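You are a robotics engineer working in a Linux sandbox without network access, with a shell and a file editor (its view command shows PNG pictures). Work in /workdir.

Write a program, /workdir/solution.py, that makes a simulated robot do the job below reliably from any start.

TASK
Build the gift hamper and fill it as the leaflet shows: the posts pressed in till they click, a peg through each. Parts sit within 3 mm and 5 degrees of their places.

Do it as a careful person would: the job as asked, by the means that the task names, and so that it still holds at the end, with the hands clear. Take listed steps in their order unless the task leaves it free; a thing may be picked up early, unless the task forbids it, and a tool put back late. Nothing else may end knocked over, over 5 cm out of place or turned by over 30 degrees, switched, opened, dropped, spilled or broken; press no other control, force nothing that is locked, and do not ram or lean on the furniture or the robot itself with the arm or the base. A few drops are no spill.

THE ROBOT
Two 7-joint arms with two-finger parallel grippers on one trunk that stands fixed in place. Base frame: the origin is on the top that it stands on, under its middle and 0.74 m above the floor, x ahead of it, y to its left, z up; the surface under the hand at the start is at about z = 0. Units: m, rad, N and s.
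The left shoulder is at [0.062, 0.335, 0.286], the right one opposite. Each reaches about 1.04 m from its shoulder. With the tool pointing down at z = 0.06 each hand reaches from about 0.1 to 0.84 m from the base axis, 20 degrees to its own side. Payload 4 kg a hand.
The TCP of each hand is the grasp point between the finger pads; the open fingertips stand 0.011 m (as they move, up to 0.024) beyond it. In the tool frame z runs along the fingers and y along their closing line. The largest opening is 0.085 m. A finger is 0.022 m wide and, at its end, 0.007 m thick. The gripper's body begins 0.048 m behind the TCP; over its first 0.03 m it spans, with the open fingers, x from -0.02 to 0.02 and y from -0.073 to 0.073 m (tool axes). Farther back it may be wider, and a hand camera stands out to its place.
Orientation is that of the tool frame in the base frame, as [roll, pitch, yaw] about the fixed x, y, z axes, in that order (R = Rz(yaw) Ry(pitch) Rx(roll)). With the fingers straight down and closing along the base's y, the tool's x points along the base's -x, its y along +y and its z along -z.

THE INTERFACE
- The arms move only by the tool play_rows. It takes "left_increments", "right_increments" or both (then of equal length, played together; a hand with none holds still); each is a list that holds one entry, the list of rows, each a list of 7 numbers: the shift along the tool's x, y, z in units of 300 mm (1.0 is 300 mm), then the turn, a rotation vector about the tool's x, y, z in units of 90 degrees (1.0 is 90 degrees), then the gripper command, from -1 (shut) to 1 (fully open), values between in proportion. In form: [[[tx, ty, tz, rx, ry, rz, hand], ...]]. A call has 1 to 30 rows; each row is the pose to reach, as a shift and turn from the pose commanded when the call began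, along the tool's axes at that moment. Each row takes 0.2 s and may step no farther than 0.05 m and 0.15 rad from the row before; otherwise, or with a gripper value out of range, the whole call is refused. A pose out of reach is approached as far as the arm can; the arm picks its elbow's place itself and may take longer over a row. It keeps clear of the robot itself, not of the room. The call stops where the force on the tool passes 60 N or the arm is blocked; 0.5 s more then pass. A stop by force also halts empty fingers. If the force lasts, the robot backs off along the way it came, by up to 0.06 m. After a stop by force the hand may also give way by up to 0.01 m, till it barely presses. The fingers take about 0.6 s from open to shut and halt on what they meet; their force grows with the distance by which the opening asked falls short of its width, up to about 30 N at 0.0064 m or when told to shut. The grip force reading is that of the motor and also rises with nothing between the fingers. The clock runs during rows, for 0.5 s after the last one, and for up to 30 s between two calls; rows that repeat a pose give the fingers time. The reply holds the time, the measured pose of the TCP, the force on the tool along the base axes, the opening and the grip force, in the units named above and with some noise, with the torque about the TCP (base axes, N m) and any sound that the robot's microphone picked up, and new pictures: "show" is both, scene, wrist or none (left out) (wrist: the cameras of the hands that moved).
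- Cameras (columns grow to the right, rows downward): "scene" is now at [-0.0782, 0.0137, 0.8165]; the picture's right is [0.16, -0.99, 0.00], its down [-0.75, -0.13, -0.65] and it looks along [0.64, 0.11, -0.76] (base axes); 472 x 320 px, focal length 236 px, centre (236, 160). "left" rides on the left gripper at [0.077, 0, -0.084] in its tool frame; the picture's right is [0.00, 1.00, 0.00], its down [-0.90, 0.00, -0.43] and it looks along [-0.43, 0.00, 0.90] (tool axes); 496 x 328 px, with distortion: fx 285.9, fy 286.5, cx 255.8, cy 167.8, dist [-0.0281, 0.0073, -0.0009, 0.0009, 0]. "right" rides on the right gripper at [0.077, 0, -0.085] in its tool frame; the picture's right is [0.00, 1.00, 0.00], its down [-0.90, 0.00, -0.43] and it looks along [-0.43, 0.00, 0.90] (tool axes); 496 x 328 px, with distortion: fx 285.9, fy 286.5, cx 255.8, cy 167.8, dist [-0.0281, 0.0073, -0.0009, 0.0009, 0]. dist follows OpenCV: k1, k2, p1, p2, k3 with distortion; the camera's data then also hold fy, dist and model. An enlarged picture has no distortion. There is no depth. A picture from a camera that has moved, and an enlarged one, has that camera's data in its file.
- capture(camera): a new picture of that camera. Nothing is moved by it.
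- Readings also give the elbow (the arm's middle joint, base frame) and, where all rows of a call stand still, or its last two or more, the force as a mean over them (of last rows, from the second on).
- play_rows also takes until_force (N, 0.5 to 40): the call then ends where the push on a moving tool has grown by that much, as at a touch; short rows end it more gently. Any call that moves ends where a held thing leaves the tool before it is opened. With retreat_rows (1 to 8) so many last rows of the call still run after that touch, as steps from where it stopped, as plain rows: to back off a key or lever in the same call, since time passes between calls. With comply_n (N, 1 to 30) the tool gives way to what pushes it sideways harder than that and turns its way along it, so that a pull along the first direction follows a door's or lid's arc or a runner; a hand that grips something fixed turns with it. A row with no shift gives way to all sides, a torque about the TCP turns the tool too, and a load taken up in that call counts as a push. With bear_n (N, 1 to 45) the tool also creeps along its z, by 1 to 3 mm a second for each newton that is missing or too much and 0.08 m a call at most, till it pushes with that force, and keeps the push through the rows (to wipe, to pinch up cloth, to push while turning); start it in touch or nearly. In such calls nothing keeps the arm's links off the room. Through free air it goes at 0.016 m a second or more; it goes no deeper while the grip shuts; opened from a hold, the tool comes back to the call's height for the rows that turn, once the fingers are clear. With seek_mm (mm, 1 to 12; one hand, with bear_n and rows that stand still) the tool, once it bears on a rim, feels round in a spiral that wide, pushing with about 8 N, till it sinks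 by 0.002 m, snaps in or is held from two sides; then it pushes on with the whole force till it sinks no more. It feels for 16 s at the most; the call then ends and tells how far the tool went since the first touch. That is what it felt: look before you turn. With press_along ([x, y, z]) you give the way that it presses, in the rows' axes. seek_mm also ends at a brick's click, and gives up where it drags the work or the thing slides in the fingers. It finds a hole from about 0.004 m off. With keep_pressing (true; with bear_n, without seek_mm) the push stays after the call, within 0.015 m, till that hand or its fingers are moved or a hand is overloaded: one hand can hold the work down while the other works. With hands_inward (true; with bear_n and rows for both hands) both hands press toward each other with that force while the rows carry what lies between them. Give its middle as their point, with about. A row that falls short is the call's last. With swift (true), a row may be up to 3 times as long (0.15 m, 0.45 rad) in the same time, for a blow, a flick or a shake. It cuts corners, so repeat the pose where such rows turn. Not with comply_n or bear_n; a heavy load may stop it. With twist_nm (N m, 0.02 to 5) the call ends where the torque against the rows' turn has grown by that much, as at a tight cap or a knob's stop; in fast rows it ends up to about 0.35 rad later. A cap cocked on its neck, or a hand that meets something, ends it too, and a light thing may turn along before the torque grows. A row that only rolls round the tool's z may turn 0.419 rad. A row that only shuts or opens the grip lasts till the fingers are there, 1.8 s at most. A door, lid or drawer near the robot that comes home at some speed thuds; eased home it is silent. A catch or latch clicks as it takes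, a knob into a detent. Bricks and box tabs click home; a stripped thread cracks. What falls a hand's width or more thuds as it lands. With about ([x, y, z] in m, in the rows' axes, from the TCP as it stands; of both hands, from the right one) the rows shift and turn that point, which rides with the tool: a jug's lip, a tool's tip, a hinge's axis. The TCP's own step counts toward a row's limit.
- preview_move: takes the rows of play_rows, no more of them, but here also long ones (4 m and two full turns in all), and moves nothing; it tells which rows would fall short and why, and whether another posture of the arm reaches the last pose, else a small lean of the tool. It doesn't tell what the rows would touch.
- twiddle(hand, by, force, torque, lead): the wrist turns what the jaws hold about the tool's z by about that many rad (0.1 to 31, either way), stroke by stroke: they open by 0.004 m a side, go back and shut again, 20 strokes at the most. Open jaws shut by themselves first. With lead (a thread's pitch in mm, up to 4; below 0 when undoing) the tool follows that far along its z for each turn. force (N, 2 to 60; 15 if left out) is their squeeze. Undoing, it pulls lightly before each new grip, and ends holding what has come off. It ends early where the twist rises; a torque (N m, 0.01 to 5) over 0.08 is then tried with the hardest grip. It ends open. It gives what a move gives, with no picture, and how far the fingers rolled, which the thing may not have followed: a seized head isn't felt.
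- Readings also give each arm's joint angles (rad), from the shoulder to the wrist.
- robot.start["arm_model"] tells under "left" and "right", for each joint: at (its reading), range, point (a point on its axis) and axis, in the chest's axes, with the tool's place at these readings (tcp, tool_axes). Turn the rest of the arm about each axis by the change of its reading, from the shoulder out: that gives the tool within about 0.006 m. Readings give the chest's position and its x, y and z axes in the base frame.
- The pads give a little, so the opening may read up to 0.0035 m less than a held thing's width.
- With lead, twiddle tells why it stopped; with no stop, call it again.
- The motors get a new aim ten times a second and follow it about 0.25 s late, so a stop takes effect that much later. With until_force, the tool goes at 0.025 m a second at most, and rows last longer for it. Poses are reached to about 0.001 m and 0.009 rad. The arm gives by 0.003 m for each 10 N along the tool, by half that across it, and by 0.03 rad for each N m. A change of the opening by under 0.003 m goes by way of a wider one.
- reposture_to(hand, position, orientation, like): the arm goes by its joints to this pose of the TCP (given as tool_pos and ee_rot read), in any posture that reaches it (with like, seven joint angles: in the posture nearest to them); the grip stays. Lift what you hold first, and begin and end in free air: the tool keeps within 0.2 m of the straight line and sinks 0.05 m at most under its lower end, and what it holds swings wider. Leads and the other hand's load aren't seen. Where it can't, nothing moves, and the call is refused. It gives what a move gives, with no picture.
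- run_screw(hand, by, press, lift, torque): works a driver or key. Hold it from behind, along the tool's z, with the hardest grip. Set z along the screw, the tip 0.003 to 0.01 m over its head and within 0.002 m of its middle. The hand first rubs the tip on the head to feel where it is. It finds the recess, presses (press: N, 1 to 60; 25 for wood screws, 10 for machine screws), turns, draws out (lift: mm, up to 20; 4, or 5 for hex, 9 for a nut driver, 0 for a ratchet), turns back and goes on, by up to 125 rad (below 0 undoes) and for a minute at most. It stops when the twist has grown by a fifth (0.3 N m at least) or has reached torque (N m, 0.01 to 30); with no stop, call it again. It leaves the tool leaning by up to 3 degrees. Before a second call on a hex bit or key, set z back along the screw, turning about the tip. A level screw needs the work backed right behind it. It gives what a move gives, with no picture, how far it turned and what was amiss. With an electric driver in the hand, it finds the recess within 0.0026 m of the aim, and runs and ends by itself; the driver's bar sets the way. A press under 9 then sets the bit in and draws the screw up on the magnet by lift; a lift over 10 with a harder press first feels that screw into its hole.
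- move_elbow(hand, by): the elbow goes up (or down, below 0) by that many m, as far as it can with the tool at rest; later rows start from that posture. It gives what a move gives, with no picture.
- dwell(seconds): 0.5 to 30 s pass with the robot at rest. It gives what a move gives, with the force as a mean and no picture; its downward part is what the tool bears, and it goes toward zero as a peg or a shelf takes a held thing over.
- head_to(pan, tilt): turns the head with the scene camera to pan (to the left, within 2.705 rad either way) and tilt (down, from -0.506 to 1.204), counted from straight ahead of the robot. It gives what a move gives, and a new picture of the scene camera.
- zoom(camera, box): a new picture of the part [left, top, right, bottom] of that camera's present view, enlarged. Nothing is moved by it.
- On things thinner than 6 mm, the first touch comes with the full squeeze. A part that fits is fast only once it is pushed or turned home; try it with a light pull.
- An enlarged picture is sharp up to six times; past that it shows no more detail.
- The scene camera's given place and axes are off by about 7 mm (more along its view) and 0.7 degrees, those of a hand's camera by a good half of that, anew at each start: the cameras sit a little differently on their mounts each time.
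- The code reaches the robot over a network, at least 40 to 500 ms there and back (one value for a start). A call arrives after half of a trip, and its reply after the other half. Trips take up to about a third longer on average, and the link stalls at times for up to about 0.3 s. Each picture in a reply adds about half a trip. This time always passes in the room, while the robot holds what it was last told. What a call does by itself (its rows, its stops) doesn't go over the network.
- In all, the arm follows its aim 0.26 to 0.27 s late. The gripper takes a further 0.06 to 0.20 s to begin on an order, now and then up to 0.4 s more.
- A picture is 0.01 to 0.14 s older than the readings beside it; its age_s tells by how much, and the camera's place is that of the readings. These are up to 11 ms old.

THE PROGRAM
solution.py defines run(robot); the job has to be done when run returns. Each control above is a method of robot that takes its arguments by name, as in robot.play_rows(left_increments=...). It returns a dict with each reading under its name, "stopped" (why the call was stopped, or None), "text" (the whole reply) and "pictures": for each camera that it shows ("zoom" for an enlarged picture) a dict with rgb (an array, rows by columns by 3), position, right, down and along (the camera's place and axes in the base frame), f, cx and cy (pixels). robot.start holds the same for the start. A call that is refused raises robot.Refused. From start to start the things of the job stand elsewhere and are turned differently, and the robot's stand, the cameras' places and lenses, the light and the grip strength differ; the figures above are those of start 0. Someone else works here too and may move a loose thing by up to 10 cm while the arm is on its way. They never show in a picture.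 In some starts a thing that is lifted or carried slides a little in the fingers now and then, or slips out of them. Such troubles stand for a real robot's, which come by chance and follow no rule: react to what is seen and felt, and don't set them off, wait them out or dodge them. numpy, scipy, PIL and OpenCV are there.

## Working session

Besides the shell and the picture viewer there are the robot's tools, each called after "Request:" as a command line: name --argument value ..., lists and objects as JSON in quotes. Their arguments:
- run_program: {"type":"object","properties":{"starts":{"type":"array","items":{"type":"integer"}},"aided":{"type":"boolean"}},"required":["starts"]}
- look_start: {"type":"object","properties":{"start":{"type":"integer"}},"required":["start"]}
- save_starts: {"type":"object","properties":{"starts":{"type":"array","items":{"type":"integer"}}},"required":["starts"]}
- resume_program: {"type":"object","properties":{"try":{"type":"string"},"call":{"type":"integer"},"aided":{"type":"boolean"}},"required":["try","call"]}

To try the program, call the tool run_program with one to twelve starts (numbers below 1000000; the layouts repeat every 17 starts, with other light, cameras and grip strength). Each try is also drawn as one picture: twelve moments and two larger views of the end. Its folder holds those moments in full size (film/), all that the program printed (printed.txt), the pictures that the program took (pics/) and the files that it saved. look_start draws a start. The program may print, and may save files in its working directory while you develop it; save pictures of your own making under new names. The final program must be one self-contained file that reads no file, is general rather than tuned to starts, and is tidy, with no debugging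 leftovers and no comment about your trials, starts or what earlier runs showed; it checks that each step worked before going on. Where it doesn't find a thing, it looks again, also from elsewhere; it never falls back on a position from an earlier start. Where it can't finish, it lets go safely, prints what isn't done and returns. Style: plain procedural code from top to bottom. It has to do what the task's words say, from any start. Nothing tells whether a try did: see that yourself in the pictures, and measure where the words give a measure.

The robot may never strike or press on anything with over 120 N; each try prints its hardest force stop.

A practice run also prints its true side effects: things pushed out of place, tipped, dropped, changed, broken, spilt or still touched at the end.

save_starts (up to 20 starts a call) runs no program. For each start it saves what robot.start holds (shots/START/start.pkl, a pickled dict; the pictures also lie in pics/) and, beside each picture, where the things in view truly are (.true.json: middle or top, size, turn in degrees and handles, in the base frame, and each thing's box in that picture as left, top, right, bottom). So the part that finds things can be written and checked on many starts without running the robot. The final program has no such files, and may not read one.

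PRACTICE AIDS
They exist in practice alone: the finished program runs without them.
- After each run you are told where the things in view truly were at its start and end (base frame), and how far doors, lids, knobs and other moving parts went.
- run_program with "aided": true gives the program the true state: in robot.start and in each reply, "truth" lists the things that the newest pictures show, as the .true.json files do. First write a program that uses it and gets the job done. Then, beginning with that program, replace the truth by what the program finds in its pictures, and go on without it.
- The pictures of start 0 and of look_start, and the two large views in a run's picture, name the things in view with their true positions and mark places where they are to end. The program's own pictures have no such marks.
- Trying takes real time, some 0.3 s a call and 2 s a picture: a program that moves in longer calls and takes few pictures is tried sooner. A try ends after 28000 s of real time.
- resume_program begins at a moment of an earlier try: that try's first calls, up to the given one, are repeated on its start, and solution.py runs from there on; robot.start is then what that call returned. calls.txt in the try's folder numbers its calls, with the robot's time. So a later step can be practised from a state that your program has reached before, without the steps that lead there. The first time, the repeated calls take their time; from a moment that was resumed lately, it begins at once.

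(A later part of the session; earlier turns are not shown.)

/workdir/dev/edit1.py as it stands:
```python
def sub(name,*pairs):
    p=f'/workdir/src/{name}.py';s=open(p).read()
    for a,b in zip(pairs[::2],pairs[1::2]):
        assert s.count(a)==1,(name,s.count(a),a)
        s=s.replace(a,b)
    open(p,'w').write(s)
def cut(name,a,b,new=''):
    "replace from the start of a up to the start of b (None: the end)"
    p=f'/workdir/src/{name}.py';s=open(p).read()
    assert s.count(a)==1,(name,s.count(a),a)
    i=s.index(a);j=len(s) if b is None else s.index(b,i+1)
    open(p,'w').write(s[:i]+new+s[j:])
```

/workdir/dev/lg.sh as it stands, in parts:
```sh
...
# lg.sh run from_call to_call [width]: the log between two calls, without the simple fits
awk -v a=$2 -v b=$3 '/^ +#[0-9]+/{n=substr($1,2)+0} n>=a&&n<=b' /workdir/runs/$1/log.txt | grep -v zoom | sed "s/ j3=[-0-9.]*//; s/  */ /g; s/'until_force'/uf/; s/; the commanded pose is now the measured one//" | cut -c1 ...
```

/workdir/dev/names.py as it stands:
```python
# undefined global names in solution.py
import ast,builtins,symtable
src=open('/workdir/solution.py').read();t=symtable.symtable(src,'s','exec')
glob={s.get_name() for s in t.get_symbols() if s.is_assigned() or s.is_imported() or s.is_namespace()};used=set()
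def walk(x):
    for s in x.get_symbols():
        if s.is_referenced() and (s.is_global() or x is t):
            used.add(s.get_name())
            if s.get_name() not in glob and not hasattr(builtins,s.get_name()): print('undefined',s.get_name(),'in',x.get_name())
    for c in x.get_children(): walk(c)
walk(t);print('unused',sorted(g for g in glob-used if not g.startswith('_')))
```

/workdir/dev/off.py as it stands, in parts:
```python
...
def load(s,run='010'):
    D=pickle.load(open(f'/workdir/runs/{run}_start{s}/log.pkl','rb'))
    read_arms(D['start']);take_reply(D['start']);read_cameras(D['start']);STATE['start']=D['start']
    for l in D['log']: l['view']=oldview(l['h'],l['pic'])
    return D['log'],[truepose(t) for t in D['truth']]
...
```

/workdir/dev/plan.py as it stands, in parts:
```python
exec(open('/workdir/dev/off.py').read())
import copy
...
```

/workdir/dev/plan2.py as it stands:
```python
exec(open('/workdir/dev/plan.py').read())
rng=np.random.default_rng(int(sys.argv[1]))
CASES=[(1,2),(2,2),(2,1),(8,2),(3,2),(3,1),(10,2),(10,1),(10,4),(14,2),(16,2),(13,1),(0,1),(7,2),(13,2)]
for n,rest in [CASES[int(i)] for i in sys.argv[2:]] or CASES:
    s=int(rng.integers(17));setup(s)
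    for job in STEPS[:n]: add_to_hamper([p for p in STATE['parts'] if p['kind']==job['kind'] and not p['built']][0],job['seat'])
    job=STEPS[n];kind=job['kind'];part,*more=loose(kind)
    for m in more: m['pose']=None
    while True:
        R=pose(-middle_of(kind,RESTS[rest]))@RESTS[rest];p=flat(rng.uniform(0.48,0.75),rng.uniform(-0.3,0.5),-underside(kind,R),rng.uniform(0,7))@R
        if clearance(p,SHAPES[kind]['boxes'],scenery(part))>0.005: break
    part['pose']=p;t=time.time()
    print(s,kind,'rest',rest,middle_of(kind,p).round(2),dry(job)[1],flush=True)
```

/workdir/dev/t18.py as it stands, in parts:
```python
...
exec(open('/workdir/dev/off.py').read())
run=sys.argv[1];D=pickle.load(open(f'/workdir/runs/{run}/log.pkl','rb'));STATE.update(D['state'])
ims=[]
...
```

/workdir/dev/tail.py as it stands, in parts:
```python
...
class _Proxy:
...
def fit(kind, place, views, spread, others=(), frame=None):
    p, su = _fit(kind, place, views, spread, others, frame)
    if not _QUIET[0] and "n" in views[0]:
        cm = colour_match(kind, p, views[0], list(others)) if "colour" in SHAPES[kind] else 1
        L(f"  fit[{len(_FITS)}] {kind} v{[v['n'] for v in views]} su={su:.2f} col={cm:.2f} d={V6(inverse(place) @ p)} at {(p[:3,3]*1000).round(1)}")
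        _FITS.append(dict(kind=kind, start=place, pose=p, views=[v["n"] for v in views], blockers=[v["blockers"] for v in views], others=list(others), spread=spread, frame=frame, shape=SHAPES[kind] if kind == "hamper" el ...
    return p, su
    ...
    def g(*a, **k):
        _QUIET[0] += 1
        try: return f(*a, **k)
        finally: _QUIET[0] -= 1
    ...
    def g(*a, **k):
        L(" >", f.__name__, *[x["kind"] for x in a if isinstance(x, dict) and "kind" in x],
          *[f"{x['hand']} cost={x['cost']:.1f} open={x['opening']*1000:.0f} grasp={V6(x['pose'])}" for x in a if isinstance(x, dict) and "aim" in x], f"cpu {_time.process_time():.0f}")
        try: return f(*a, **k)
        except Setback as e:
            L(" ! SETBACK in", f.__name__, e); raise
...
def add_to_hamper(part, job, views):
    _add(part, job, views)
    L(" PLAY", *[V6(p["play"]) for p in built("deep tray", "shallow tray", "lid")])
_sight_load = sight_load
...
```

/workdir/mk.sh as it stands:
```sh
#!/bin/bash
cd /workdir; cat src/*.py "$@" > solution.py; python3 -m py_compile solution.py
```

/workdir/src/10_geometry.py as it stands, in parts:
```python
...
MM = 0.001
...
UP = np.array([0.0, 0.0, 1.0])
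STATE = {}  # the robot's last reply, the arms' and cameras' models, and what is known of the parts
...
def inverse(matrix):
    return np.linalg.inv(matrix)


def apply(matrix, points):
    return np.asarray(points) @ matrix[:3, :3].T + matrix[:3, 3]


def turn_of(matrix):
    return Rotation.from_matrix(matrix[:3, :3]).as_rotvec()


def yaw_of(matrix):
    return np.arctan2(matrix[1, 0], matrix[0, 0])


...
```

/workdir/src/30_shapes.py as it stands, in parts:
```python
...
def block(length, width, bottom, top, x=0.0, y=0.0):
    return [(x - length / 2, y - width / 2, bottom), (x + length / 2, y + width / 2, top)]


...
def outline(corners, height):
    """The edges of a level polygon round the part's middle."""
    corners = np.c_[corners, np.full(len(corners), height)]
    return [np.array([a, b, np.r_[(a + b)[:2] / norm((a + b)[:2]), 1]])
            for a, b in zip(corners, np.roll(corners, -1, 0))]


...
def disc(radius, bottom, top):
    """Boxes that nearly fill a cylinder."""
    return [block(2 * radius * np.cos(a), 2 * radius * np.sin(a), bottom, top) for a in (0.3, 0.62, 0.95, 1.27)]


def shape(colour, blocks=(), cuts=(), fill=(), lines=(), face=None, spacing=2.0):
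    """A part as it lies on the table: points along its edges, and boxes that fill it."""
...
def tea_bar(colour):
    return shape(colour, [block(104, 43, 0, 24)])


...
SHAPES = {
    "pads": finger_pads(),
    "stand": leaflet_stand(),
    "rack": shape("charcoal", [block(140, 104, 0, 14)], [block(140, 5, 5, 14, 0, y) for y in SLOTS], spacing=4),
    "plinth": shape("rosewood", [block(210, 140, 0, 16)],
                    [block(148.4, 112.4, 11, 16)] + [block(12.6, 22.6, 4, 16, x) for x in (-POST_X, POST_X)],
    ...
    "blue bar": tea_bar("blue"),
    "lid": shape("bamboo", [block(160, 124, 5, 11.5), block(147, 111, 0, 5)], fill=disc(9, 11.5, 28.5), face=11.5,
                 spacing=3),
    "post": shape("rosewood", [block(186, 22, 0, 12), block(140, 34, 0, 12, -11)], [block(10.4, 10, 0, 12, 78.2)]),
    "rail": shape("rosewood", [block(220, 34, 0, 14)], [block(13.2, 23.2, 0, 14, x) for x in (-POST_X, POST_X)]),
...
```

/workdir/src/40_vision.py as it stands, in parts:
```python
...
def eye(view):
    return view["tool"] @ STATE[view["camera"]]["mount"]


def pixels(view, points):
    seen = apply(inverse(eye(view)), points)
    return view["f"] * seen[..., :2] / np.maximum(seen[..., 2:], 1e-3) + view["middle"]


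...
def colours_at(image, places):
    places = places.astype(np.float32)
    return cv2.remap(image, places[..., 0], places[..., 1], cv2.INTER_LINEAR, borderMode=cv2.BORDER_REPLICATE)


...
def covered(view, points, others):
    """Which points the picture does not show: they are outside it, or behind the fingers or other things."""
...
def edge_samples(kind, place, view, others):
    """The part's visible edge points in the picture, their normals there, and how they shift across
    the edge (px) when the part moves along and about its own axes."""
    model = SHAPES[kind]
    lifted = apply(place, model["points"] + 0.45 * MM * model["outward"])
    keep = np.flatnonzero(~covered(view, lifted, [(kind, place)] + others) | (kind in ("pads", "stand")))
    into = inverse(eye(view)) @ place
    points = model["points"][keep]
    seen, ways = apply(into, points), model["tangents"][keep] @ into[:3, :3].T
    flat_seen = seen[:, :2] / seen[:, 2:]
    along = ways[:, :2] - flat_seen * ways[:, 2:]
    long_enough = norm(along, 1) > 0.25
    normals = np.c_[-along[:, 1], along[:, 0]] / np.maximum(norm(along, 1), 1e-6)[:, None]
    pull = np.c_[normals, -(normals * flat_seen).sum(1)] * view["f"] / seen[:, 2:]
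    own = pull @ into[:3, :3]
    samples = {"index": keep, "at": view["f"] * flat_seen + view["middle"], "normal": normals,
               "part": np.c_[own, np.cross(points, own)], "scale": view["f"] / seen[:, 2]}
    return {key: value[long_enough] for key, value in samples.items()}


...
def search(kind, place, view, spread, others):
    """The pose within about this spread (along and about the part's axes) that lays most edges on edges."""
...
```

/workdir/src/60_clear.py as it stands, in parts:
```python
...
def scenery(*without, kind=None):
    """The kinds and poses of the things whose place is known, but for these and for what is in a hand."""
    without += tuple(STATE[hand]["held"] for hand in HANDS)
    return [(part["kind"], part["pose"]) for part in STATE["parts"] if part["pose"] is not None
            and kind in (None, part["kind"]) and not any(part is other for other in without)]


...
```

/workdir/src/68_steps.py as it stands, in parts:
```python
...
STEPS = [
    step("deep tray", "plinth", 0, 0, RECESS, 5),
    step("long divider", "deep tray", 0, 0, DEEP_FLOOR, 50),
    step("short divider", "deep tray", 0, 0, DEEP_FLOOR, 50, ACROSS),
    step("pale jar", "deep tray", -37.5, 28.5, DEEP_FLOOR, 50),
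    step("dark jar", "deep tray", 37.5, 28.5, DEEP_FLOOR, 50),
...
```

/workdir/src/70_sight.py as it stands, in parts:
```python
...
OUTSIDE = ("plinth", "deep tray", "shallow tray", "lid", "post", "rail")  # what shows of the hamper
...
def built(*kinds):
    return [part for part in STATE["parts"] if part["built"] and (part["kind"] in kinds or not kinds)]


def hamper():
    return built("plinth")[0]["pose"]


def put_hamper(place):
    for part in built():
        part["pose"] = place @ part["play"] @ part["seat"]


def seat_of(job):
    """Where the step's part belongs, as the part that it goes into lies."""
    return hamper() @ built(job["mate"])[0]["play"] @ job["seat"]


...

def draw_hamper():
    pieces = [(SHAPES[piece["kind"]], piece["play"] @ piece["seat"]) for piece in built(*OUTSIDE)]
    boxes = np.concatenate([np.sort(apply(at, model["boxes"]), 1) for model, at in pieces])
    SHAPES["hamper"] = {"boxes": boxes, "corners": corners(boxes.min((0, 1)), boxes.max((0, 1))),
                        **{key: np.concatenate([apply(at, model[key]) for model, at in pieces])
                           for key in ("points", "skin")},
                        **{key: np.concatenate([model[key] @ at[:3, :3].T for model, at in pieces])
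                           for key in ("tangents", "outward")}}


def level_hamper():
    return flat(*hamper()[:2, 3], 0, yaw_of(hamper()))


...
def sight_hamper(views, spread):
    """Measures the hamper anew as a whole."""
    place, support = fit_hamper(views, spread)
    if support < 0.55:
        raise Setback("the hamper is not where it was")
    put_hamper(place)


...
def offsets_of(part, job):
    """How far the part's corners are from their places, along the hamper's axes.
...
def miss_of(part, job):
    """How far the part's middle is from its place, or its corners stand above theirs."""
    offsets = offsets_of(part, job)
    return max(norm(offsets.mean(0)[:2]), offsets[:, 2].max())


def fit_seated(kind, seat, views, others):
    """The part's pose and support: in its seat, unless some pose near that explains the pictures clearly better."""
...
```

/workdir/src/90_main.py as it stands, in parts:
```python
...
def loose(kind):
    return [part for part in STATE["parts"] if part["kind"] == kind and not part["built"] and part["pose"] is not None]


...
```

```bash
cd /workdir; export OMP_NUM_THREADS=1 OPENBLAS_NUM_THREADS=1; cat > /tmp/e.py <<'E'
exec(open('/workdir/dev/edit1.py').read())
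cut('70_sight','def draw_hamper():','def level_hamper','''def draw_hamper():
    pieces = [(piece["kind"], piece["play"] @ piece["seat"]) for piece in built(*OUTSIDE)]
    model = {key: np.concatenate([apply(at, SHAPES[kind][key]) for kind, at in pieces])
             for key in ("points", "skin", "corners")}
    model.update({key: np.concatenate([SHAPES[kind][key] @ at[:3, :3].T for kind, at in pieces])
                  for key in ("tangents", "outward")})
    SHAPES["hamper"] = {**model, "pieces": pieces}


''')
sub('40_vision','''    keep = np.flatnonzero(~covered(view, lifted, [(kind, place)] + others) | (kind in ("pads", "stand")))
''','''    pieces = [(piece, place @ at) for piece, at in model.get("pieces", [(kind, np.eye(4))])]
    keep = np.flatnonzero(~covered(view, lifted, pieces + others) | (kind in ("pads", "stand")))
''')
s=open('dev/plan2.py').read()
s=s.replace("add_to_hamper([p for p in STATE['parts'] if p['kind']==job['kind'] and not p['built']][0],job['seat'])","[p for p in STATE['parts'] if p['kind']==job['kind'] and not p['built']][0].update(built=True,seat=job['seat'],play=np.eye(4));put_hamper(hamper());draw_hamper()")
open('dev/plan2.py','w').write(s)
E
python3 /tmp/e.py; ./mk.sh dev/tail.py; python3 dev/names.py; grep -n '"hamper"' src/*.py | cut -c1-170
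cat > dev/t19.py <<'E'
# replays the seated checks of a run through add_to_hamper
exec(open('/workdir/dev/off.py').read())
for run in sys.argv[1:]:
  D=pickle.load(open(f'/workdir/runs/{run}/log.pkl','rb'));STATE.update(pickle.loads(D['snap'][0][1]))
  pl=STATE['parts'][0];pl['play']=np.eye(4);draw_hamper()
  for n,f in enumerate(D['fits']):
    if tuple(f['spread'])==(0.0015, 0.0015, 0.0003, 0.002, 0.002, 0.01):
        V=[{**D['views'][k],'blockers':b,'clear':None,'image':D['views'][k]['image'].astype(np.float32)} for k,b in zip(f['views'],f['blockers'])]
        job=STEPS[len(built())-1]
        if job['kind']!=f['kind']: continue
        put_hamper(D['fits'][n-1]['pose']);part=loose(job['kind'])[0];part['pose']=f['pose']
        sight_hamper(V,0.001)
        part['pose'],su=fit_seated(job['kind'],seat_of(job),V,scenery(part))
        m=miss_of(part,job);o=offsets_of(part,job).mean(0);add_to_hamper(part,job,V)
        print(n,job['kind'].ljust(14),f"su {su:.2f} miss {m*1000:.1f}",(o*1000).round(1),'play',*[np.r_[p['play'][:2,3]*1000,yaw_of(p['play'])*1000].round(1) for p in built('deep tray','shallow tray','lid')])
E
python3 dev/t19.py 018_start4 018_start12
```

```text
undefined dev_run in run
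unused []
src/70_sight.py:94:    for number, view in enumerate(view for view in views if visible("hamper", hamper(), view) > 0.6):
src/70_sight.py:206:    SHAPES["hamper"] = {**model, "pieces": pieces}
src/70_sight.py:215:    view = max(views, key=lambda view: visible("hamper", hamper(), view) - apart(view["tool"], hamper())[0])
src/70_sight.py:217:    place, support = fit("hamper", level_hamper(), [view], level(0.004, 0.03), others)
src/70_sight.py:222:        fits = [fit("hamper", start, [view], level(0.01, 0.09)) for start in starts if visible("hamper", start, view) > 0.6]
src/70_sight.py:229:    return fit("hamper", level_hamper(), views, (spread, spread, 0.0005, 0.002, 0.002, 6 * spread), scenery(*built(*OUTSIDE)))
src/70_sight.py:248:            return look(robot, hand, ("hamper", hamper()), ("hamper", raised(hamper(), 0.06)))
src/70_sight.py:297:    views = look_round(robot, middle_of(kind, seat_of(job)), 0.24, 3, ("hamper", hamper()), (kind, part["pose"]))
17 deep tray      su 0.87 miss 0.4 [0.  0.4 0.1] play [0.  0.3 2.8]
50 long divider   su 0.80 miss 3.7 [-1.3  0.5  3.7] play [0.2 0.3 5.4]
70 short divider  su 0.70 miss 0.4 [ 0.3 -0.2  0. ] play [0.5 0.  4.7]
90 pale jar       su 0.79 miss 0.5 [ 0.2 -0.5 -0. ] play [-0.4 -0.2  2.2]
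110 dark jar       su 0.80 miss 0.7 [ 0.2  0.6 -0.1] play [ 0.6 -0.3  1. ]
130 dark jar       su 0.83 miss 0.5 [-0.5 -0.1 -0.1] play [ 0.8 -0.2  0.6]
150 pale jar       su 0.82 miss 0.4 [-0.4 -0.2 -0.1] play [ 0.8 -0.1 -1.5]
194 shallow tray   su 0.84 miss 0.6 [ 0.6  0.1 -0.1] play [ 0.9 -0.1  0.7] [ 1.4 -0.   2.7]
214 plain divider  su 0.85 miss 0.2 [ 0.1  0.1 -0.1] play [ 0.9 -0.2  0.1] [ 1.7 -0.2  1.4]
242 plain divider  su 0.88 miss 0.3 [0.2 0.2 0.1] play [ 0.9 -0.2 -0.7] [ 1.7 -0.2  0.4]
262 red bar        su 0.78 miss 1.0 [ 0.5  0.9 -0.3] play [ 1.  -0.2 -0.8] [ 1.8 -0.2  0.3]
282 green bar      su 0.67 miss 0.9 [ 0.6  0.7 -2. ] play [ 0.9 -0.2 -0.3] [ 1.7 -0.2  0.6]
302 blue bar       su 0.66 miss 7.1 [-1.8 -1.6  6. ] play [ 0.8 -0.2 -0.9] [ 1.6 -0.2 -0.2]
322 lid            su 0.75 miss 0.6 [ 0.3  0.5 -0.1] play [0.9 0.2 1.5] [ 1.6 -0.3  0.5] [1.9 0.2 1. ]
342 post           su 0.80 miss 0.8 [-0.5 -0.6 -0. ] play [1.9 0.4 1.5] [ 2.7 -0.2  0.9] [2.6 0.4 1. ]
377 post           su 0.76 miss 0.8 [0.8 0.  0.2] play [1.8 0.5 0.8] [ 2.6 -0.1 -0.6] [ 2.4  0.5 -0.3]
398 rail           su 0.80 miss 0.4 [-0.4  0.2 -0.2] play [1.6 0.3 1.6] [ 2.3 -0.4 -1.9] [ 2.1 -0.  -0.9]
429 peg            su 0.87 miss 0.9 [ 0.9  0.  -0.1] play [2.9 0.5 1.5] [ 2.5 -0.2 -0.5] [ 2.4  0.3 -0.9]
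449 peg            su 0.80 miss 0.8 [-0.1 -0.8  0. ] play [ 2.1  0.4 -0.3] [ 2.5 -0.7  1.3] [2.2 0.2 0.1]
41 deep tray      su 0.89 miss 1.0 [ 0.9 -0.5  0.1] play [ 0.9 -0.5 -1.8]
61 long divider   su 0.79 miss 0.5 [ 0.3  0.3 -0.1] play [ 0.9 -0.4 -0.2]
81 short divider  su 0.74 miss 0.3 [-0.3  0.2  0. ] play [ 0.8 -0.4  0. ]
101 pale jar       su 0.79 miss 0.5 [ 0.5  0.2 -0. ] play [ 0.8 -0.4  0.4]
121 dark jar       su 0.78 miss 0.9 [ 0.8 -0.1 -0. ] play [ 0.8 -0.4 -0. ]
141 dark jar       su 0.79 miss 1.1 [ 0.6  0.9 -0.1] play [ 0.9 -0.5  0.3]
161 pale jar       su 0.80 miss 0.7 [-0.1  0.7 -0.1] play [ 0.8 -0.4  0.2]
181 shallow tray   su 0.77 miss 0.7 [0.7 0.2 0.1] play [ 0.7 -0.4  0.2] [ 1.5 -0.2 -2.9]
201 plain divider  su 0.89 miss 0.4 [ 0.4  0.1 -0.2] play [ 0.6 -0.6  0.1] [ 1.6 -0.5 -1.7]
221 plain divider  su 0.89 miss 0.4 [ 0.4  0.2 -0.3] play [ 0.6 -0.2 -1.3] [ 1.8 -0.2 -0.9]
241 red bar        su 0.71 miss 2.1 [ 0.3 -2.1 -0.8] play [ 0.6 -0.3  1.2] [ 1.7 -0.2  0.9]
289 green bar      su 0.70 miss 0.8 [ 0.8 -0.3 -1.2] play [-1.1  0.1 -0.6] [ 0.1 -0.2  0.1]
309 blue bar       su 0.78 miss 6.3 [-1.4 -0.8  4.3] play [-1.2  0.  -0.6] [ 0.  -0.2 -0.5]
337 lid            su 0.75 miss 7.8 [-0.6 -7.8  2.9] play [-2.4  0.1  1.7] [-0.3  0.1  1.1] [ -0.9 -14.2 -17.8]
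```

```bash
cd /workdir; ls runs/018_start4 runs/018_start4/film | head -40; cat runs/018_start4/printed.txt | head; cat shots/4/pics/*scene*.true.json 2>/dev/null | head -c 900
```

```text
runs/018_start4:
calls.txt
film
film.png
log.pkl
log.txt
pics
printed.txt
solution.py

runs/018_start4/film:
00_0s.png
01_72s.png
02_123s.png
03_197s.png
04_279s.png
05_388s.png
06_607s.png
07_858s.png
08_1055s.png
09_1232s.png
10_1519s.png
11_1753s.png
Setback with the long divider: the long divider slipped out of the fingers.
Setback with the peg: the peg is not where it was.
The hamper is built and filled.
{"time_s": 0.0, "things": [{"name": "hamper plinth", "centre": [0.525, 0.127, 0.008], "size": [0.21, 0.14, 0.016], "yaw": -177.0, "tilt": 0, "foot_top_z": [0.0, 0.016], "box": [204, 148, 238, 187]}, {"name": "deep hamper tray", "centre": [0.448, 0.321, 0.03], "size": [0.16, 0.124, 0.059], "yaw": 172.0, "tilt": 0, "foot_top_z": [0.0, 0.059], "box": [156, 155, 196, 180]}, {"name": "shallow hamper tray", "centre": [0.512, -0.074, 0.021], "size": [0.16, 0.124, 0.041], "yaw": 72.0, "tilt": 0, "foot_top_z": [0.0, 0.041], "box": [244, 152, 288, 189]}, {"name": "long notched divider", "centre": [0.702, 0.114, 0.02], "size": [0.153, 0.004, 0.03], "yaw": 88.0, "tilt": 0, "foot_top_z": [0.005, 0.035], "box": [214, 134, 242, 140]}, {"name": "short notched divider", "centre": [0.728, 0.113, 0.02], "size": [0.117, 0.004, 0.03], "yaw": 88.0, "tilt": 0, "foot_top_z": [0.005, 0.035], "box": [218, 131, 23
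```

```bash
cd /workdir; grep -n "STEP 1[34]" runs/018_start12/log.txt | head -3; awk '/STEP 13/,/STEP 14/' runs/018_start12/log.txt | grep -v zoom | sed "s/ j3=[-0-9.]*//; s/  */ /g" | cut -c1-170 | tail -75
```

```text
1256:STEP 13 lid call 656 cpu 247
1352:STEP 14 post call 703 cpu 252
1453:STEP 14 post call 755 cpu 258
 #665 t=1277 r n=11 [ 554.1 -313.4 101.1] F [0.6, -0.3, -0.8] T [0.02, 0.01, 0.03] o=31.7/0
 fit[313] lid v[666] su=0.96 col=0.92 d=[-0.21 -0.43 0. ] [-0. -0. -1.3] at [ 554.9 -309. 0. ]
 #667 t=1279 r n=4 [ 556.8 -311. 62.5] F [0.7, -0.5, -0.4] T [0.0, 0.02, -0.01] o=31.7/0
 fit[314] lid v[668] su=0.96 col=0.91 d=[-0.19 0.35 0. ] [-0. -0. 0.4] at [ 555.2 -309.3 0. ]
 #669 t=1280 r n=2 [ 555.6 -310.5 63.8] F [0.3, 0.0, -0.1] T [-0.01, -0.01, 0.01] o=31.7/0
 #670 t=1282 r n=2 [ 556. -311.5 63.9] F [0.0, 0.2, -0.7] T [0.0, 0.0, 0.0] o=31.7/0
 lined up [ 0.6 0.18 -0.37] [-3.3 2. -2.5]
 #671 t=1284 r n=9 {'until_force': 5} [ 556.5 -312.1 38.2] F [0.1, 0.1, 0.9] T [0.0, -0.01, 0.02] o=31.7/0
 #672 t=1285 r n=1 [ 556.5 -312.1 38.4] F [1.0, -0.1, 0.4] T [0.0, -0.08, 0.05] o=19.0/21
 #673 t=1287 r n=7 [ 556.1 -311.9 99.5] F [-1.1, 0.1, -1.4] T [-0.01, 0.0, 0.01] o=19.0/22
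 fit[315] lid v[674] su=0.94 col=0.89 d=[ 0.33 -1.66 0.5 ] [-3.1 -1.9 -1.5] at [ 555.1 -308.5 61. ]
 fit[316] lid v[674] su=0.94 col=0.89 d=[ 0.25 -1.69 0.51] [-4.4 -4. -1.7] at [ 555.2 -308.4 61. ]
 fit[317] lid v[674] su=0.94 col=0.89 d=[ 0.25 -1.69 0.52] [-4.4 -4. -1.7] at [ 555.2 -308.4 61. ]
 LOAD moved 1.8mm 4mrad [ 0.33 -1.66 0.5 ] [-3.1 -1.9 -1.5]
 > seat_part lid cpu 248
 > aim_at_seat lid cpu 248
 #675 t=1291 r n=11 [ 615. -112.5 163.1] F [0.6, 0.0, -2.2] T [-0.03, 0.08, 0.01] o=19.0/22
 #676 t=1294 r n=11 [565.5 112.6 179.3] F [1.0, 0.5, -1.6] T [-0.01, 0.03, -0.01] o=19.0/22
 fit[318] lid v[677] su=0.86 col=0.89 d=[ 0.28 -1.3 0.52] [-3. -1.6 -1.1] at [568.4 110.9 141.6]
 fit[319] lid v[677] su=0.85 col=0.89 d=[ 0.21 -1.32 0.55] [-4.2 -3.3 -1.3] at [568.4 110.9 141.6]
 fit[320] lid v[677] su=0.91 col=0.89 d=[0.25 6.77 0.59] [-0.7 -3.5 -2.9] at [560.3 110.7 141.7]
 LOAD moved 0.4mm 1mrad [-0.05 0.36 0.02] [0.1 0.3 0.4]
 #678 t=1295 r n=4 [569.9 113.2 148.9] F [-0.2, -0.6, -2.0] T [0.0, 0.0, -0.01] o=19.0/22
 fit[321] lid v[679] su=0.95 col=0.89 d=[ 0.28 -1.74 0.51] [-3.8 -1.6 -2. ] at [573.6 111.5 111.2]
 fit[322] lid v[679] su=0.95 col=0.89 d=[ 0.21 -1.77 0.52] [-5.5 -3.4 -2.1] at [573.6 111.4 111.2]
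 fit[323] lid v[679] su=0.95 col=0.89 d=[ 0.21 -1.77 0.52] [-5.5 -3.4 -2.1] at [573.6 111.4 111.2]
 LOAD moved 0.4mm 1mrad [ 0. -0.44 -0.01] [-0.8 -0. -0.9]
 fit[324] hamper v[662, 677, 679] su=0.87 col=1.00 d=[ 0.01 0.03 -0.29] [-0.4 -1.1 -0.4] at [572.7 112.9 -0.3]
 fit[325] shallow tray v[662, 677, 679] su=0.88 col=0.82 d=[-0.01 -0.01 -0.03] [-0.4 -0.1 0.4] at [572.7 112.8 64.7]
 #680 t=1297 r n=2 [568.8 114.8 144.6] F [-0.2, -0.4, -2.6] T [0.03, 0.03, 0.02] o=19.0/22
 #681 t=1298 r n=2 [569.3 113.7 145.6] F [0.0, -0.1, -2.2] T [-0.03, 0.01, -0.02] o=19.0/22
 #682 t=1300 r n=2 [568.1 113. 144.9] F [0.3, -0.8, -0.8] T [-0.04, -0.01, -0.01] o=19.0/22
 #683 t=1301 r n=2 [568.2 112.8 144.7] F [0.9, -0.4, -1.5] T [0.01, -0.01, 0.02] o=19.0/22
 lined up [ 0.17 -0.39 0.4 ] [-0.3 -0. 0.8]
 > enter lid cpu 249
 #684 t=1302 r n=5 {'until_force': 3} [568.9 112.9 142.7] F [-0.1, 0.9, -1.8] T [-0.04, -0.07, -0.01] o=19.0/22 stopped in row 5 (right hand): UF
 #685 t=1304 r n=2 [567.8 111.2 152.4] F [0.0, 0.3, -1.4] T [-0.04, -0.01, 0.0] o=19.0/22
 > aim_at_seat lid cpu 249
 #686 t=1305 r n=4 [566.9 112.9 180.5] F [0.8, -0.6, -1.5] T [0.02, 0.01, 0.02] o=19.0/22
 fit[326] lid v[687] su=0.79 col=0.89 d=[-0.4 -1.35 0.61] [-5.3 2.1 -1.2] at [569.8 110.2 142.5]
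 fit[327] lid v[687] su=0.81 col=0.91 d=[-0.3 -2.88 0.64] [-12. 4.9 -3.7] at [571.3 110.3 142.5]
 fit[328] lid v[687] su=0.91 col=0.88 d=[-0.24 6.63 0.63] [-7.5 4.8 -4.9] at [561.8 110.2 142.6]
 LOAD moved 8.4mm 8mrad [-0.53 8.37 0.15] [-3.7 6.4 -2.9]
 #688 t=1307 r n=4 [578.4 115.4 148.3] F [0.0, 0.4, -1.3] T [0.01, -0.01, -0.01] o=19.0/22
 fit[329] lid v[689] su=0.91 col=0.87 d=[ 0.01 -0. 0. ] [-0.1 0. -0.3] at [573.4 112.7 110.4]
 fit[330] lid v[689] su=0.91 col=0.87 d=[ 0.01 -0. -0. ] [-0.2 -0. -0.4] at [573.4 112.7 110.4]
 fit[331] lid v[689] su=0.95 col=0.89 d=[ 0.01 -8.53 -0.05] [-4.5 0.5 0.5] at [581.9 112.9 110.4]
 LOAD moved 0.0mm 0mrad [ 0.01 -0. 0. ] [-0.1 0. -0.3]
 fit[332] hamper v[662, 687, 689] su=0.59 col=1.00 d=[-0. -0.01 -0.3 ] [-0.7 -1.1 0.2] at [572.7 112.9 -0.3]
 fit[333] shallow tray v[662, 687, 689] su=0.68 col=0.82 d=[-0.01 -0.01 -0.04] [-0.4 -0.1 0.2] at [572.7 112.8 64.7]
 #690 t=1309 r n=2 [578.6 115. 145.5] F [0.1, 1.1, -1.5] T [-0.03, 0.05, 0.01] o=19.0/22
 #691 t=1310 r n=2 [576.8 113.8 144.9] F [0.2, 0.3, -2.4] T [0.0, 0.04, 0.0] o=19.0/22
 #692 t=1311 r n=2 [576.8 112.9 144.5] F [0.0, -0.1, -1.4] T [-0.05, -0.02, -0.03] o=19.0/22
 lined up [0.28 0.01 0.44] [ 0.3 -7.5 2.4]
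 > enter lid cpu 251
 #693 t=1313 r n=5 {'until_force': 3} [576.7 114. 141.8] F [-0.2, 0.1, -0.9] T [-0.03, -0.02, -0.01] o=19.0/22 stopped in row 5 (right hand): UF
 > push_home lid cpu 251
 #694 t=1315 r n=3 {'until_force': 6} [576.9 114.1 141.8] F [0.2, -0.1, 1.4] T [-0.05, -0.01, -0.02] o=19.0/21 stopped in row 3 (right hand): UF
 > let_go cpu 251
 #695 t=1316 r n=1 [576.9 114. 141.7] F [-0.4, 0.6, 0.0] T [0.03, 0.02, 0.0] o=21.6/0
 #696 t=1317 r n=5 [577.3 113.7 202.1] F [-0.2, -0.8, 0.4] T [0.04, 0.02, 0.0] o=21.9/0
 > look_round cpu 251
 #697 t=1320 r n=8 [543.6 104.7 243.1] F [-0.3, -0.1, 0.5] T [-0.02, 0.02, 0.03] o=21.5/0
 #698 t=1321 r n=1 [543.7 104.8 242.9] F [-0.2, 0.1, 0.2] T [-0.04, 0.02, 0.03] o=85.2/0
 #700 t=1324 r n=11 [456.8 179.5 248.1] F [-0.5, -1.1, 0.5] T [0.0, 0.01, 0.02] o=85.2/0
 #701 t=1327 r move_elbow {'by': 0.1} [456.4 180. 247.9] F [1.0, 0.2, -0.8] T [0.01, -0.01, -0.01] o=85.2/0 right hand out of reach, approached as far as the arm can: row
 #702 t=1329 r n=10 [523.1 47.3 222.3] F [-0.1, 0.3, -0.2] T [-0.02, 0.01, 0.0] o=85.2/0
 fit[334] hamper v[699] su=0.00 col=1.00 d=[ 0. -0. 0.] [ 0. 0. -0.] at [572.7 112.9 0. ]
 fit[335] hamper v[703] su=0.64 col=1.00 d=[ 0.27 -0.69 -0.12] [ 0.1 -0.9 -0.8] at [573.4 113.2 -0.1]
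 fit[336] hamper v[699, 703] su=0.69 col=1.00 d=[ 0.06 0.06 -0.12] [-0.6 -0.7 0.3] at [572.7 113. -0.1]
 fit[337] lid v[699, 703] su=0.56 col=0.95 d=[ 0.05 -1.39 0.2 ] [-0.5 -0.7 -9.1] at [574. 113. 101.1]
 fit[338] lid v[703, 699] su=0.71 col=0.94 d=[-0.35 -0.07 1.78] [-49.3 -4.7 -18.1] at [572.7 112.6 102.7]
 fit[339] lid v[703, 699] su=0.71 col=0.94 d=[-1.41 0.35 -1.38] [-49.9 -4.5 -14.6] at [572.7 112.6 102.7]
 SEATED lid miss=2.2 [ 0.05 -1.39 0.2 ] [-0.5 -0.7 -9.1]
STEP 14 post call 703 cpu 252
```

```bash
cd /workdir; export OMP_NUM_THREADS=1 OPENBLAS_NUM_THREADS=1; cat > dev/t20.py <<'E'
# brightness profiles across the top faces of the lid and the bars
exec(open('/workdir/dev/off.py').read())
ims=[]
for run in sys.argv[1:]:
  D=pickle.load(open(f'/workdir/runs/{run}/log.pkl','rb'));STATE.update(D['state']);done=set()
  for n,f in enumerate(D['fits']):
    k=f['kind']
    if (k=='lid' or 'bar' in k) and k not in done and abs(f['spread'][0]-0.004)<1e-6 and f['pose'][2,3]<0.002:
        done.add(k);v=D['views'][f['views'][0]];img=v['image'].astype(np.float32);z=SHAPES[k]['face']
        X,Y=np.meshgrid(np.arange(-85,85,0.25),np.arange(-66,66,0.25))
        P=np.dstack([X*MM,Y*MM,np.full(X.shape,z)]);u=pixels(v,apply(f['pose'],P));o=colours_at(img,u)
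        ims.append(cv2.resize(o[...,::-1].astype(np.uint8),None,fx=0.55,fy=0.55));g=o[...,1]
        if k=='lid':
            for name,prof,ax in (('y',g[:,200:480].mean(1),Y[:,0]),('x',g[150:380].mean(0),X[0])):
                d=cv2.GaussianBlur(prof[None],(0,0),8)[0]-prof;L=ax.max()-4
                for sgn in (-1,1):
                    w=(sgn*ax>L-12)&(sgn*ax<L-4);i=np.flatnonzero(w)[d[w].argmax()];print(run,k,name,ax[i],'width',(d[w]>d[i]/2).sum()*.25)
        else:
            for name,prof,ax in (('y',g[:,280:400].mean(1),Y[:,0]),('x',np.r_[g[208:214],g[314:320]].mean(0),X[0])):
                d=np.abs(np.gradient(prof));pk=[i for i in range(1,len(d)-1) if d[i]>d[i-1] and d[i]>=d[i+1] and d[i]>0.35*d.max()];print(run,k,name,ax[pk])
while len(ims)%4: ims.append(ims[0]*0)
cv2.imwrite('/workdir/pics/a.png',np.vstack([np.hstack(ims[i:i+4]) for i in range(0,len(ims),4)]))
E
python3 dev/t20.py 018_start4 018_start12
```

```text
018_start4 red bar y [-14.  14.]
018_start4 red bar x [-32.   -28.   -20.75  41.75]
018_start4 green bar y [-14.     0.5   13.75]
018_start4 green bar x [-41.5   21.    28.5   29.5   30.25  32.  ]
018_start4 blue bar y [-14.  14.]
018_start4 blue bar x [-32.5  -31.75 -28.5  -27.5  -20.75  41.75]
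018_start4 lid y -53.5 width 1.0
018_start4 lid y 53.5 width 1.0
018_start4 lid x -71.5 width 0.75
018_start4 lid x 72.75 width 1.25
018_start12 red bar y [-14.   -0.5  14. ]
018_start12 red bar x [-32.   -28.25 -21.    41.5 ]
018_start12 green bar y [-14.    -0.5    1.25  14.  ]
018_start12 green bar x [-31.75 -30.   -28.5  -21.    41.75]
018_start12 blue bar y [-14.  14.]
018_start12 blue bar x [-41.75  20.75  27.5   28.5   31.75  32.5 ]
018_start12 lid y -53.0 width 0.75
018_start12 lid y 53.5 width 0.75
018_start12 lid x -72.0 width 1.0
018_start12 lid x 71.75 width 0.75
```

View /workdir/pics/a.png

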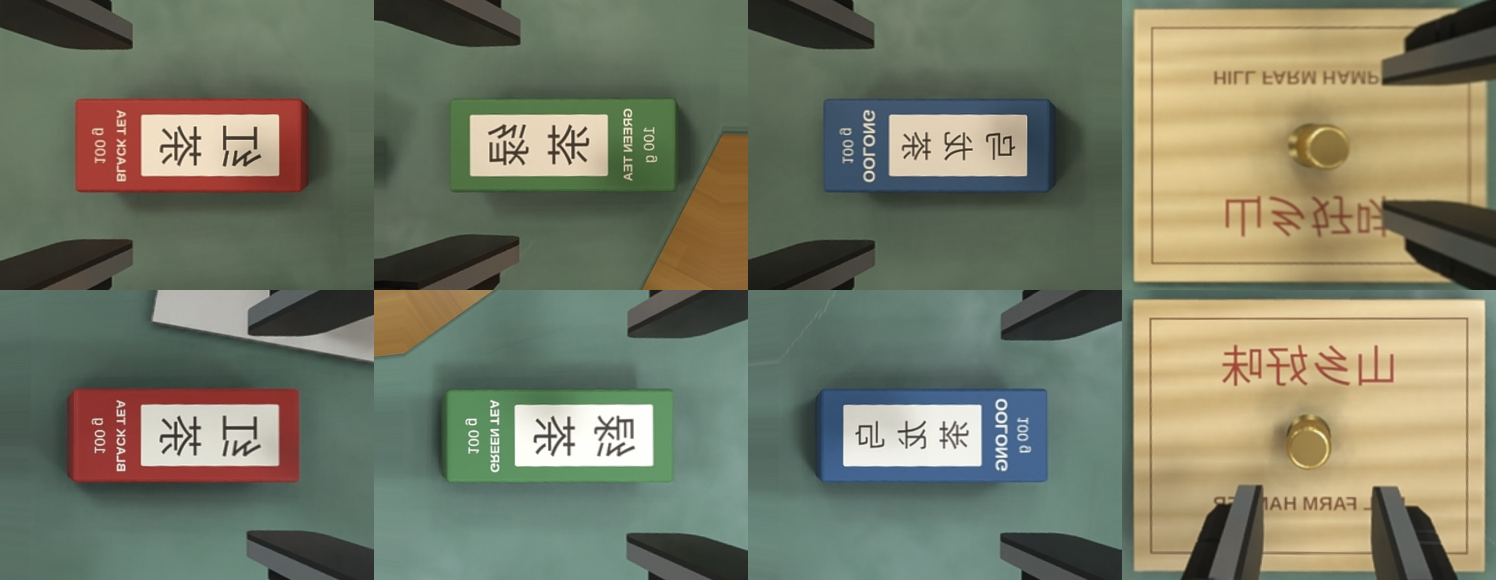

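```bash
cd /workdir; export OMP_NUM_THREADS=1 OPENBLAS_NUM_THREADS=1; cat > /tmp/e.py <<'E'
exec(open('/workdir/dev/edit1.py').read())
sub('30_shapes','''    return shape(colour, [block(104, 43, 0, 24)])
''','''    """A box with a white label, of which the middle part is the same either way round."""
    return shape(colour, [block(104, 43, 0, 24)], lines=[np.array([(-20, y, 24.15), (20, y, 24.15), UP]) for y in (-14, 14)])


def lid():
    """A board with a foot, a knob and a printed border."""
    border = [outline(np.multiply(((-1, -1), (1, -1), (1, 1), (-1, 1)), (72 + side, 53.4 + side)), 11.65)
              for side in (-0.4, 0.7)]
    return shape("bamboo", [block(160, 124, 5, 11.5), block(147, 111, 0, 5)], fill=disc(9, 11.5, 28.5),
                 lines=sum(border, []), face=11.5, spacing=3)
''','''    "lid": shape("bamboo", [block(160, 124, 5, 11.5), block(147, 111, 0, 5)], fill=disc(9, 11.5, 28.5), face=11.5,
                 spacing=3),
''','''    "lid": lid(),
''')
E
python3 /tmp/e.py; cat > dev/t21.py <<'E'
# refits logged fits of a kind: t21.py regex run...
import re
exec(open('/workdir/dev/off.py').read())
for run in sys.argv[2:]:
  D=pickle.load(open(f'/workdir/runs/{run}/log.pkl','rb'));STATE.update(D['state'])
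  for n,f in enumerate(D['fits']):
    if re.search(sys.argv[1],f['kind']) and f['kind']!='hamper':
        V=[{**D['views'][k],'blockers':b,'clear':None,'image':D['views'][k]['image'].astype(np.float32)} for k,b in zip(f['views'],f['blockers'])]
        p,su=fit(f['kind'],f['start'],V,f['spread'],f['others'],f['frame']);d=inverse(f['start'])@p;e=inverse(f['start'])@f['pose']
        print(run[-6:],n,f['kind'],f['views'],f"su {su:.2f}",(d[:3,3]*1000).round(2),(turn_of(d)*1000).round(0),'was',(e[:3,3]*1000).round(2),(turn_of(e)*1000).round(0))
E
python3 dev/t21.py lid 018_start4 018_start12; python3 dev/t19.py 018_start4 018_start12 | grep "bar\|lid\|post"
```

```text
start4 306 lid [781] su 0.91 [-1.57  0.01  0.  ] [ 0.  0. -0.] was [-1.84 -0.01  0.  ] [0. 0. 0.]
start4 307 lid [783] su 0.79 [ 0.46 -0.01  0.  ] [ 0.  0. -2.] was [0.12 0.1  0.  ] [0. 0. 1.]
start4 308 lid [789] su 0.92 [ 1.13 -0.02  0.45] [-0.  0.  1.] was [ 0.78 -0.04  0.34] [ 0. -0.  1.]
start4 309 lid [789] su 0.90 [ 1.16 -0.    0.49] [-1. -0.  2.] was [ 0.81 -0.03  0.42] [ 0. -1.  1.]
start4 310 lid [789] su 0.88 [ 1.17 -0.    0.49] [-1. -0.  2.] was [ 0.81 -0.03  0.43] [ 0. -1.  1.]
start4 311 lid [792] su 0.85 [ 1.1  -0.03  0.43] [-0.  1.  1.] was [ 0.69 -0.03  0.35] [0. 1. 1.]
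start4 312 lid [792] su 0.84 [ 1.13 -0.02  0.46] [-0.  1.  1.] was [ 0.7  -0.02  0.39] [-0.  1.  1.]
start4 313 lid [792] su 0.86 [ 1.11 -0.02  0.46] [-0.  1.  1.] was [ 0.7  -0.02  0.39] [-0.  1.  1.]
start4 314 lid [794] su 0.91 [ 1.12 -0.02  0.43] [0. 1. 1.] was [-0.19 -0.05  0.34] [-0.  2.  0.]
start4 315 lid [794] su 0.90 [ 1.14 -0.02  0.46] [0. 1. 2.] was [ 0.87 -0.01  0.38] [0. 1. 1.]
start4 316 lid [794] su 0.90 [ 1.14 -0.02  0.46] [0. 1. 2.] was [-0.19 -0.04  0.39] [-1.  1.  0.]
start4 322 lid [810, 815] su 0.89 [ 0.75  0.6  -0.08] [ 1. -0. -1.] was [0.93 0.5  0.04] [ 0. -1. -1.]
start4 323 lid [815, 810] su 0.91 [ 0.74  0.62 -0.1 ] [ 4. -4. -0.] was [1.46 0.53 0.23] [ 2. -4. -1.]
start4 324 lid [815, 810] su 0.91 [-0.07  0.33  0.53] [ 6. -5.  0.] was [0.69 0.24 0.87] [ 4. -5. -0.]
tart12 313 lid [666] su 0.97 [-0.31 -0.3  -0.  ] [-0. -0. -2.] was [-0.21 -0.43  0.  ] [-0. -0. -1.]
tart12 314 lid [668] su 0.97 [-0.32  0.48  0.  ] [-0. -0.  0.] was [-0.19  0.35  0.  ] [-0. -0.  0.]
tart12 315 lid [674] su 0.96 [ 0.23 -1.54  0.41] [-4. -2. -2.] was [ 0.33 -1.66  0.5 ] [-3. -2. -2.]
tart12 316 lid [674] su 0.96 [ 0.16 -1.57  0.4 ] [-6. -5. -2.] was [ 0.25 -1.69  0.51] [-4. -4. -2.]
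tart12 317 lid [674] su 0.96 [ 0.16 -1.57  0.4 ] [-6. -5. -2.] was [ 0.25 -1.69  0.52] [-4. -4. -2.]
tart12 318 lid [677] su 0.92 [ 0.24 -1.35  0.42] [-3. -2. -2.] was [ 0.28 -1.3   0.52] [-3. -2. -1.]
tart12 319 lid [677] su 0.92 [ 0.17 -1.37  0.42] [-4. -4. -2.] was [ 0.21 -1.32  0.55] [-4. -3. -1.]
tart12 320 lid [677] su 0.92 [ 0.18 -1.37  0.43] [-4. -4. -2.] was [0.25 6.77 0.59] [-1. -4. -3.]
tart12 321 lid [679] su 0.97 [ 0.23 -1.59  0.42] [-5. -2. -2.] was [ 0.28 -1.74  0.51] [-4. -2. -2.]
tart12 322 lid [679] su 0.97 [ 0.18 -1.62  0.4 ] [-7. -4. -2.] was [ 0.21 -1.77  0.52] [-6. -3. -2.]
tart12 323 lid [679] su 0.97 [ 0.18 -1.62  0.4 ] [-7. -4. -2.] was [ 0.21 -1.77  0.52] [-6. -3. -2.]
tart12 326 lid [687] su 0.89 [-0.38 -1.47  0.54] [-8.  2. -4.] was [-0.4  -1.35  0.61] [-5.  2. -1.]
tart12 327 lid [687] su 0.90 [-0.29 -1.52  0.53] [-11.   5.  -5.] was [-0.3  -2.88  0.64] [-12.   5.  -4.]
tart12 328 lid [687] su 0.90 [-0.29 -1.53  0.53] [-11.   5.  -5.] was [-0.24  6.63  0.63] [-8.  5. -5.]
tart12 329 lid [689] su 0.71 [ 0.   -0.   -0.13] [-1. -0. -0.] was [ 0.01 -0.    0.  ] [-0.  0. -0.]
tart12 330 lid [689] su 0.71 [-0.   -0.01 -0.15] [-2. -0. -0.] was [ 0.01 -0.   -0.  ] [-0. -0. -0.]
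tart12 331 lid [689] su 0.97 [ 0.01 -8.4  -0.17] [-6.  1.  0.] was [ 0.01 -8.53 -0.05] [-4.  1.  1.]
tart12 337 lid [699, 703] su 0.54 [ 0.12 -1.08  0.47] [ -1.   0. -10.] was [ 0.05 -1.39  0.2 ] [-1. -1. -9.]
tart12 338 lid [703, 699] su 0.70 [-0.15 -1.17  2.12] [-44.   3. -19.] was [-0.35 -0.07  1.78] [-49.  -5. -18.]
tart12 339 lid [703, 699] su 0.67 [-1.21 -0.61 -1.1 ] [-47.   2. -17.] was [-1.41  0.35 -1.38] [-50.  -4. -15.]
262 red bar        su 0.79 miss 0.9 [ 0.2  0.9 -0.3] play [ 1.  -0.2 -0.8] [ 1.8 -0.2  0.3]
282 green bar      su 0.67 miss 0.3 [ 0.3 -0.  -0.2] play [ 0.9 -0.2 -0.3] [ 1.7 -0.2  0.6]
302 blue bar       su 0.71 miss 0.4 [-0.2  0.3 -1.8] play [ 0.8 -0.2 -0.9] [ 1.6 -0.2 -0.1]
322 lid            su 0.60 miss 0.4 [ 0.3  0.3 -0.1] play [0.9 0.2 1.5] [ 1.6 -0.3  0.6] [1.9 0.2 0.3]
342 post           su 0.78 miss 0.8 [-0.6 -0.5 -0. ] play [2.  0.4 1.9] [ 2.7 -0.2  1.2] [2.8 0.4 0.5]
377 post           su 0.76 miss 1.1 [ 1.1 -0.   0.2] play [1.7 0.5 0.7] [ 2.4 -0.1 -0.6] [ 2.4  0.5 -1.4]
241 red bar        su 0.71 miss 1.7 [ 0.4 -1.7 -0.2] play [ 0.6 -0.3  1.2] [ 1.7 -0.2  0.9]
289 green bar      su 0.73 miss 0.8 [ 0.7 -0.3 -1.1] play [-1.1  0.1 -0.6] [ 0.1 -0.2  0.1]
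309 blue bar       su 0.64 miss 3.3 [ 0.3  3.3 -0.1] play [-1.2  0.  -0.6] [ 0.  -0.2 -0.5]
337 lid            su 0.74 miss 8.0 [-0.6 -8.   2.7] play [-2.4  0.1  1.7] [-0.3  0.1  1.2] [ -1.  -13.5 -18.1]
```

```bash
cd /workdir; export OMP_NUM_THREADS=1 OPENBLAS_NUM_THREADS=1; python3 dev/t18.py 018_start12 309; grep "SEATED" runs/018_start12/log.txt | head -16
```

```text
blue bar [ 3.07 -0.41 -0.12] [ 0.2 -0.1  0.7]
blue bar [ 3.08 -0.41 -0.13] [ 0.1 -0.1  1.8]
 SEATED deep tray miss=1.2 [ 0.81 -0.6   0.12] [ 0.3  0.6 -1.4]
 SEATED long divider miss=0.6 [0.39 0.22 0.02] [-0.   0.   3.4]
 SEATED short divider miss=0.4 [ 0.12  0.23 -0.01] [-0.   0.   1.8]
 SEATED pale jar miss=0.5 [ 0.49  0.1  -0.04] [-0.2 -0.   0. ]
 SEATED dark jar miss=1.0 [ 0.97 -0.14 -0.04] [-0.1 -0.   0. ]
 SEATED dark jar miss=1.1 [ 0.61  0.9  -0.09] [0.1 0.3 0. ]
 SEATED pale jar miss=0.7 [-0.1   0.66 -0.09] [0.  0.3 0. ]
 SEATED shallow tray miss=1.2 [ 0.72 -0.17  0.42] [ 1.1  0.5 -3.8]
 SEATED plain divider miss=0.5 [ 0.12 -0.37  0.13] [ 0.  -0.1 -1.3]
 SEATED plain divider miss=0.4 [ 0.28 -0.29  0.03] [ 0.  -0.   0.2]
 SEATED red bar miss=14.0 [-0.12  1.04 12.09] [-45.   14.8  -3.1]
 SEATED red bar miss=2.1 [-1.48  0.07 -0.17] [-0.1 -0.2 16.1]
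 SEATED green bar miss=1.2 [-0.19 -0.76 -0.43] [ 0.4 -0.3  5.8]
 SEATED blue bar miss=0.8 [-0.51 -0.47 -0.38] [ 0.2 -0.5 -0.2]
 SEATED lid miss=2.2 [ 0.05 -1.39  0.2 ] [-0.5 -0.7 -9.1]
```

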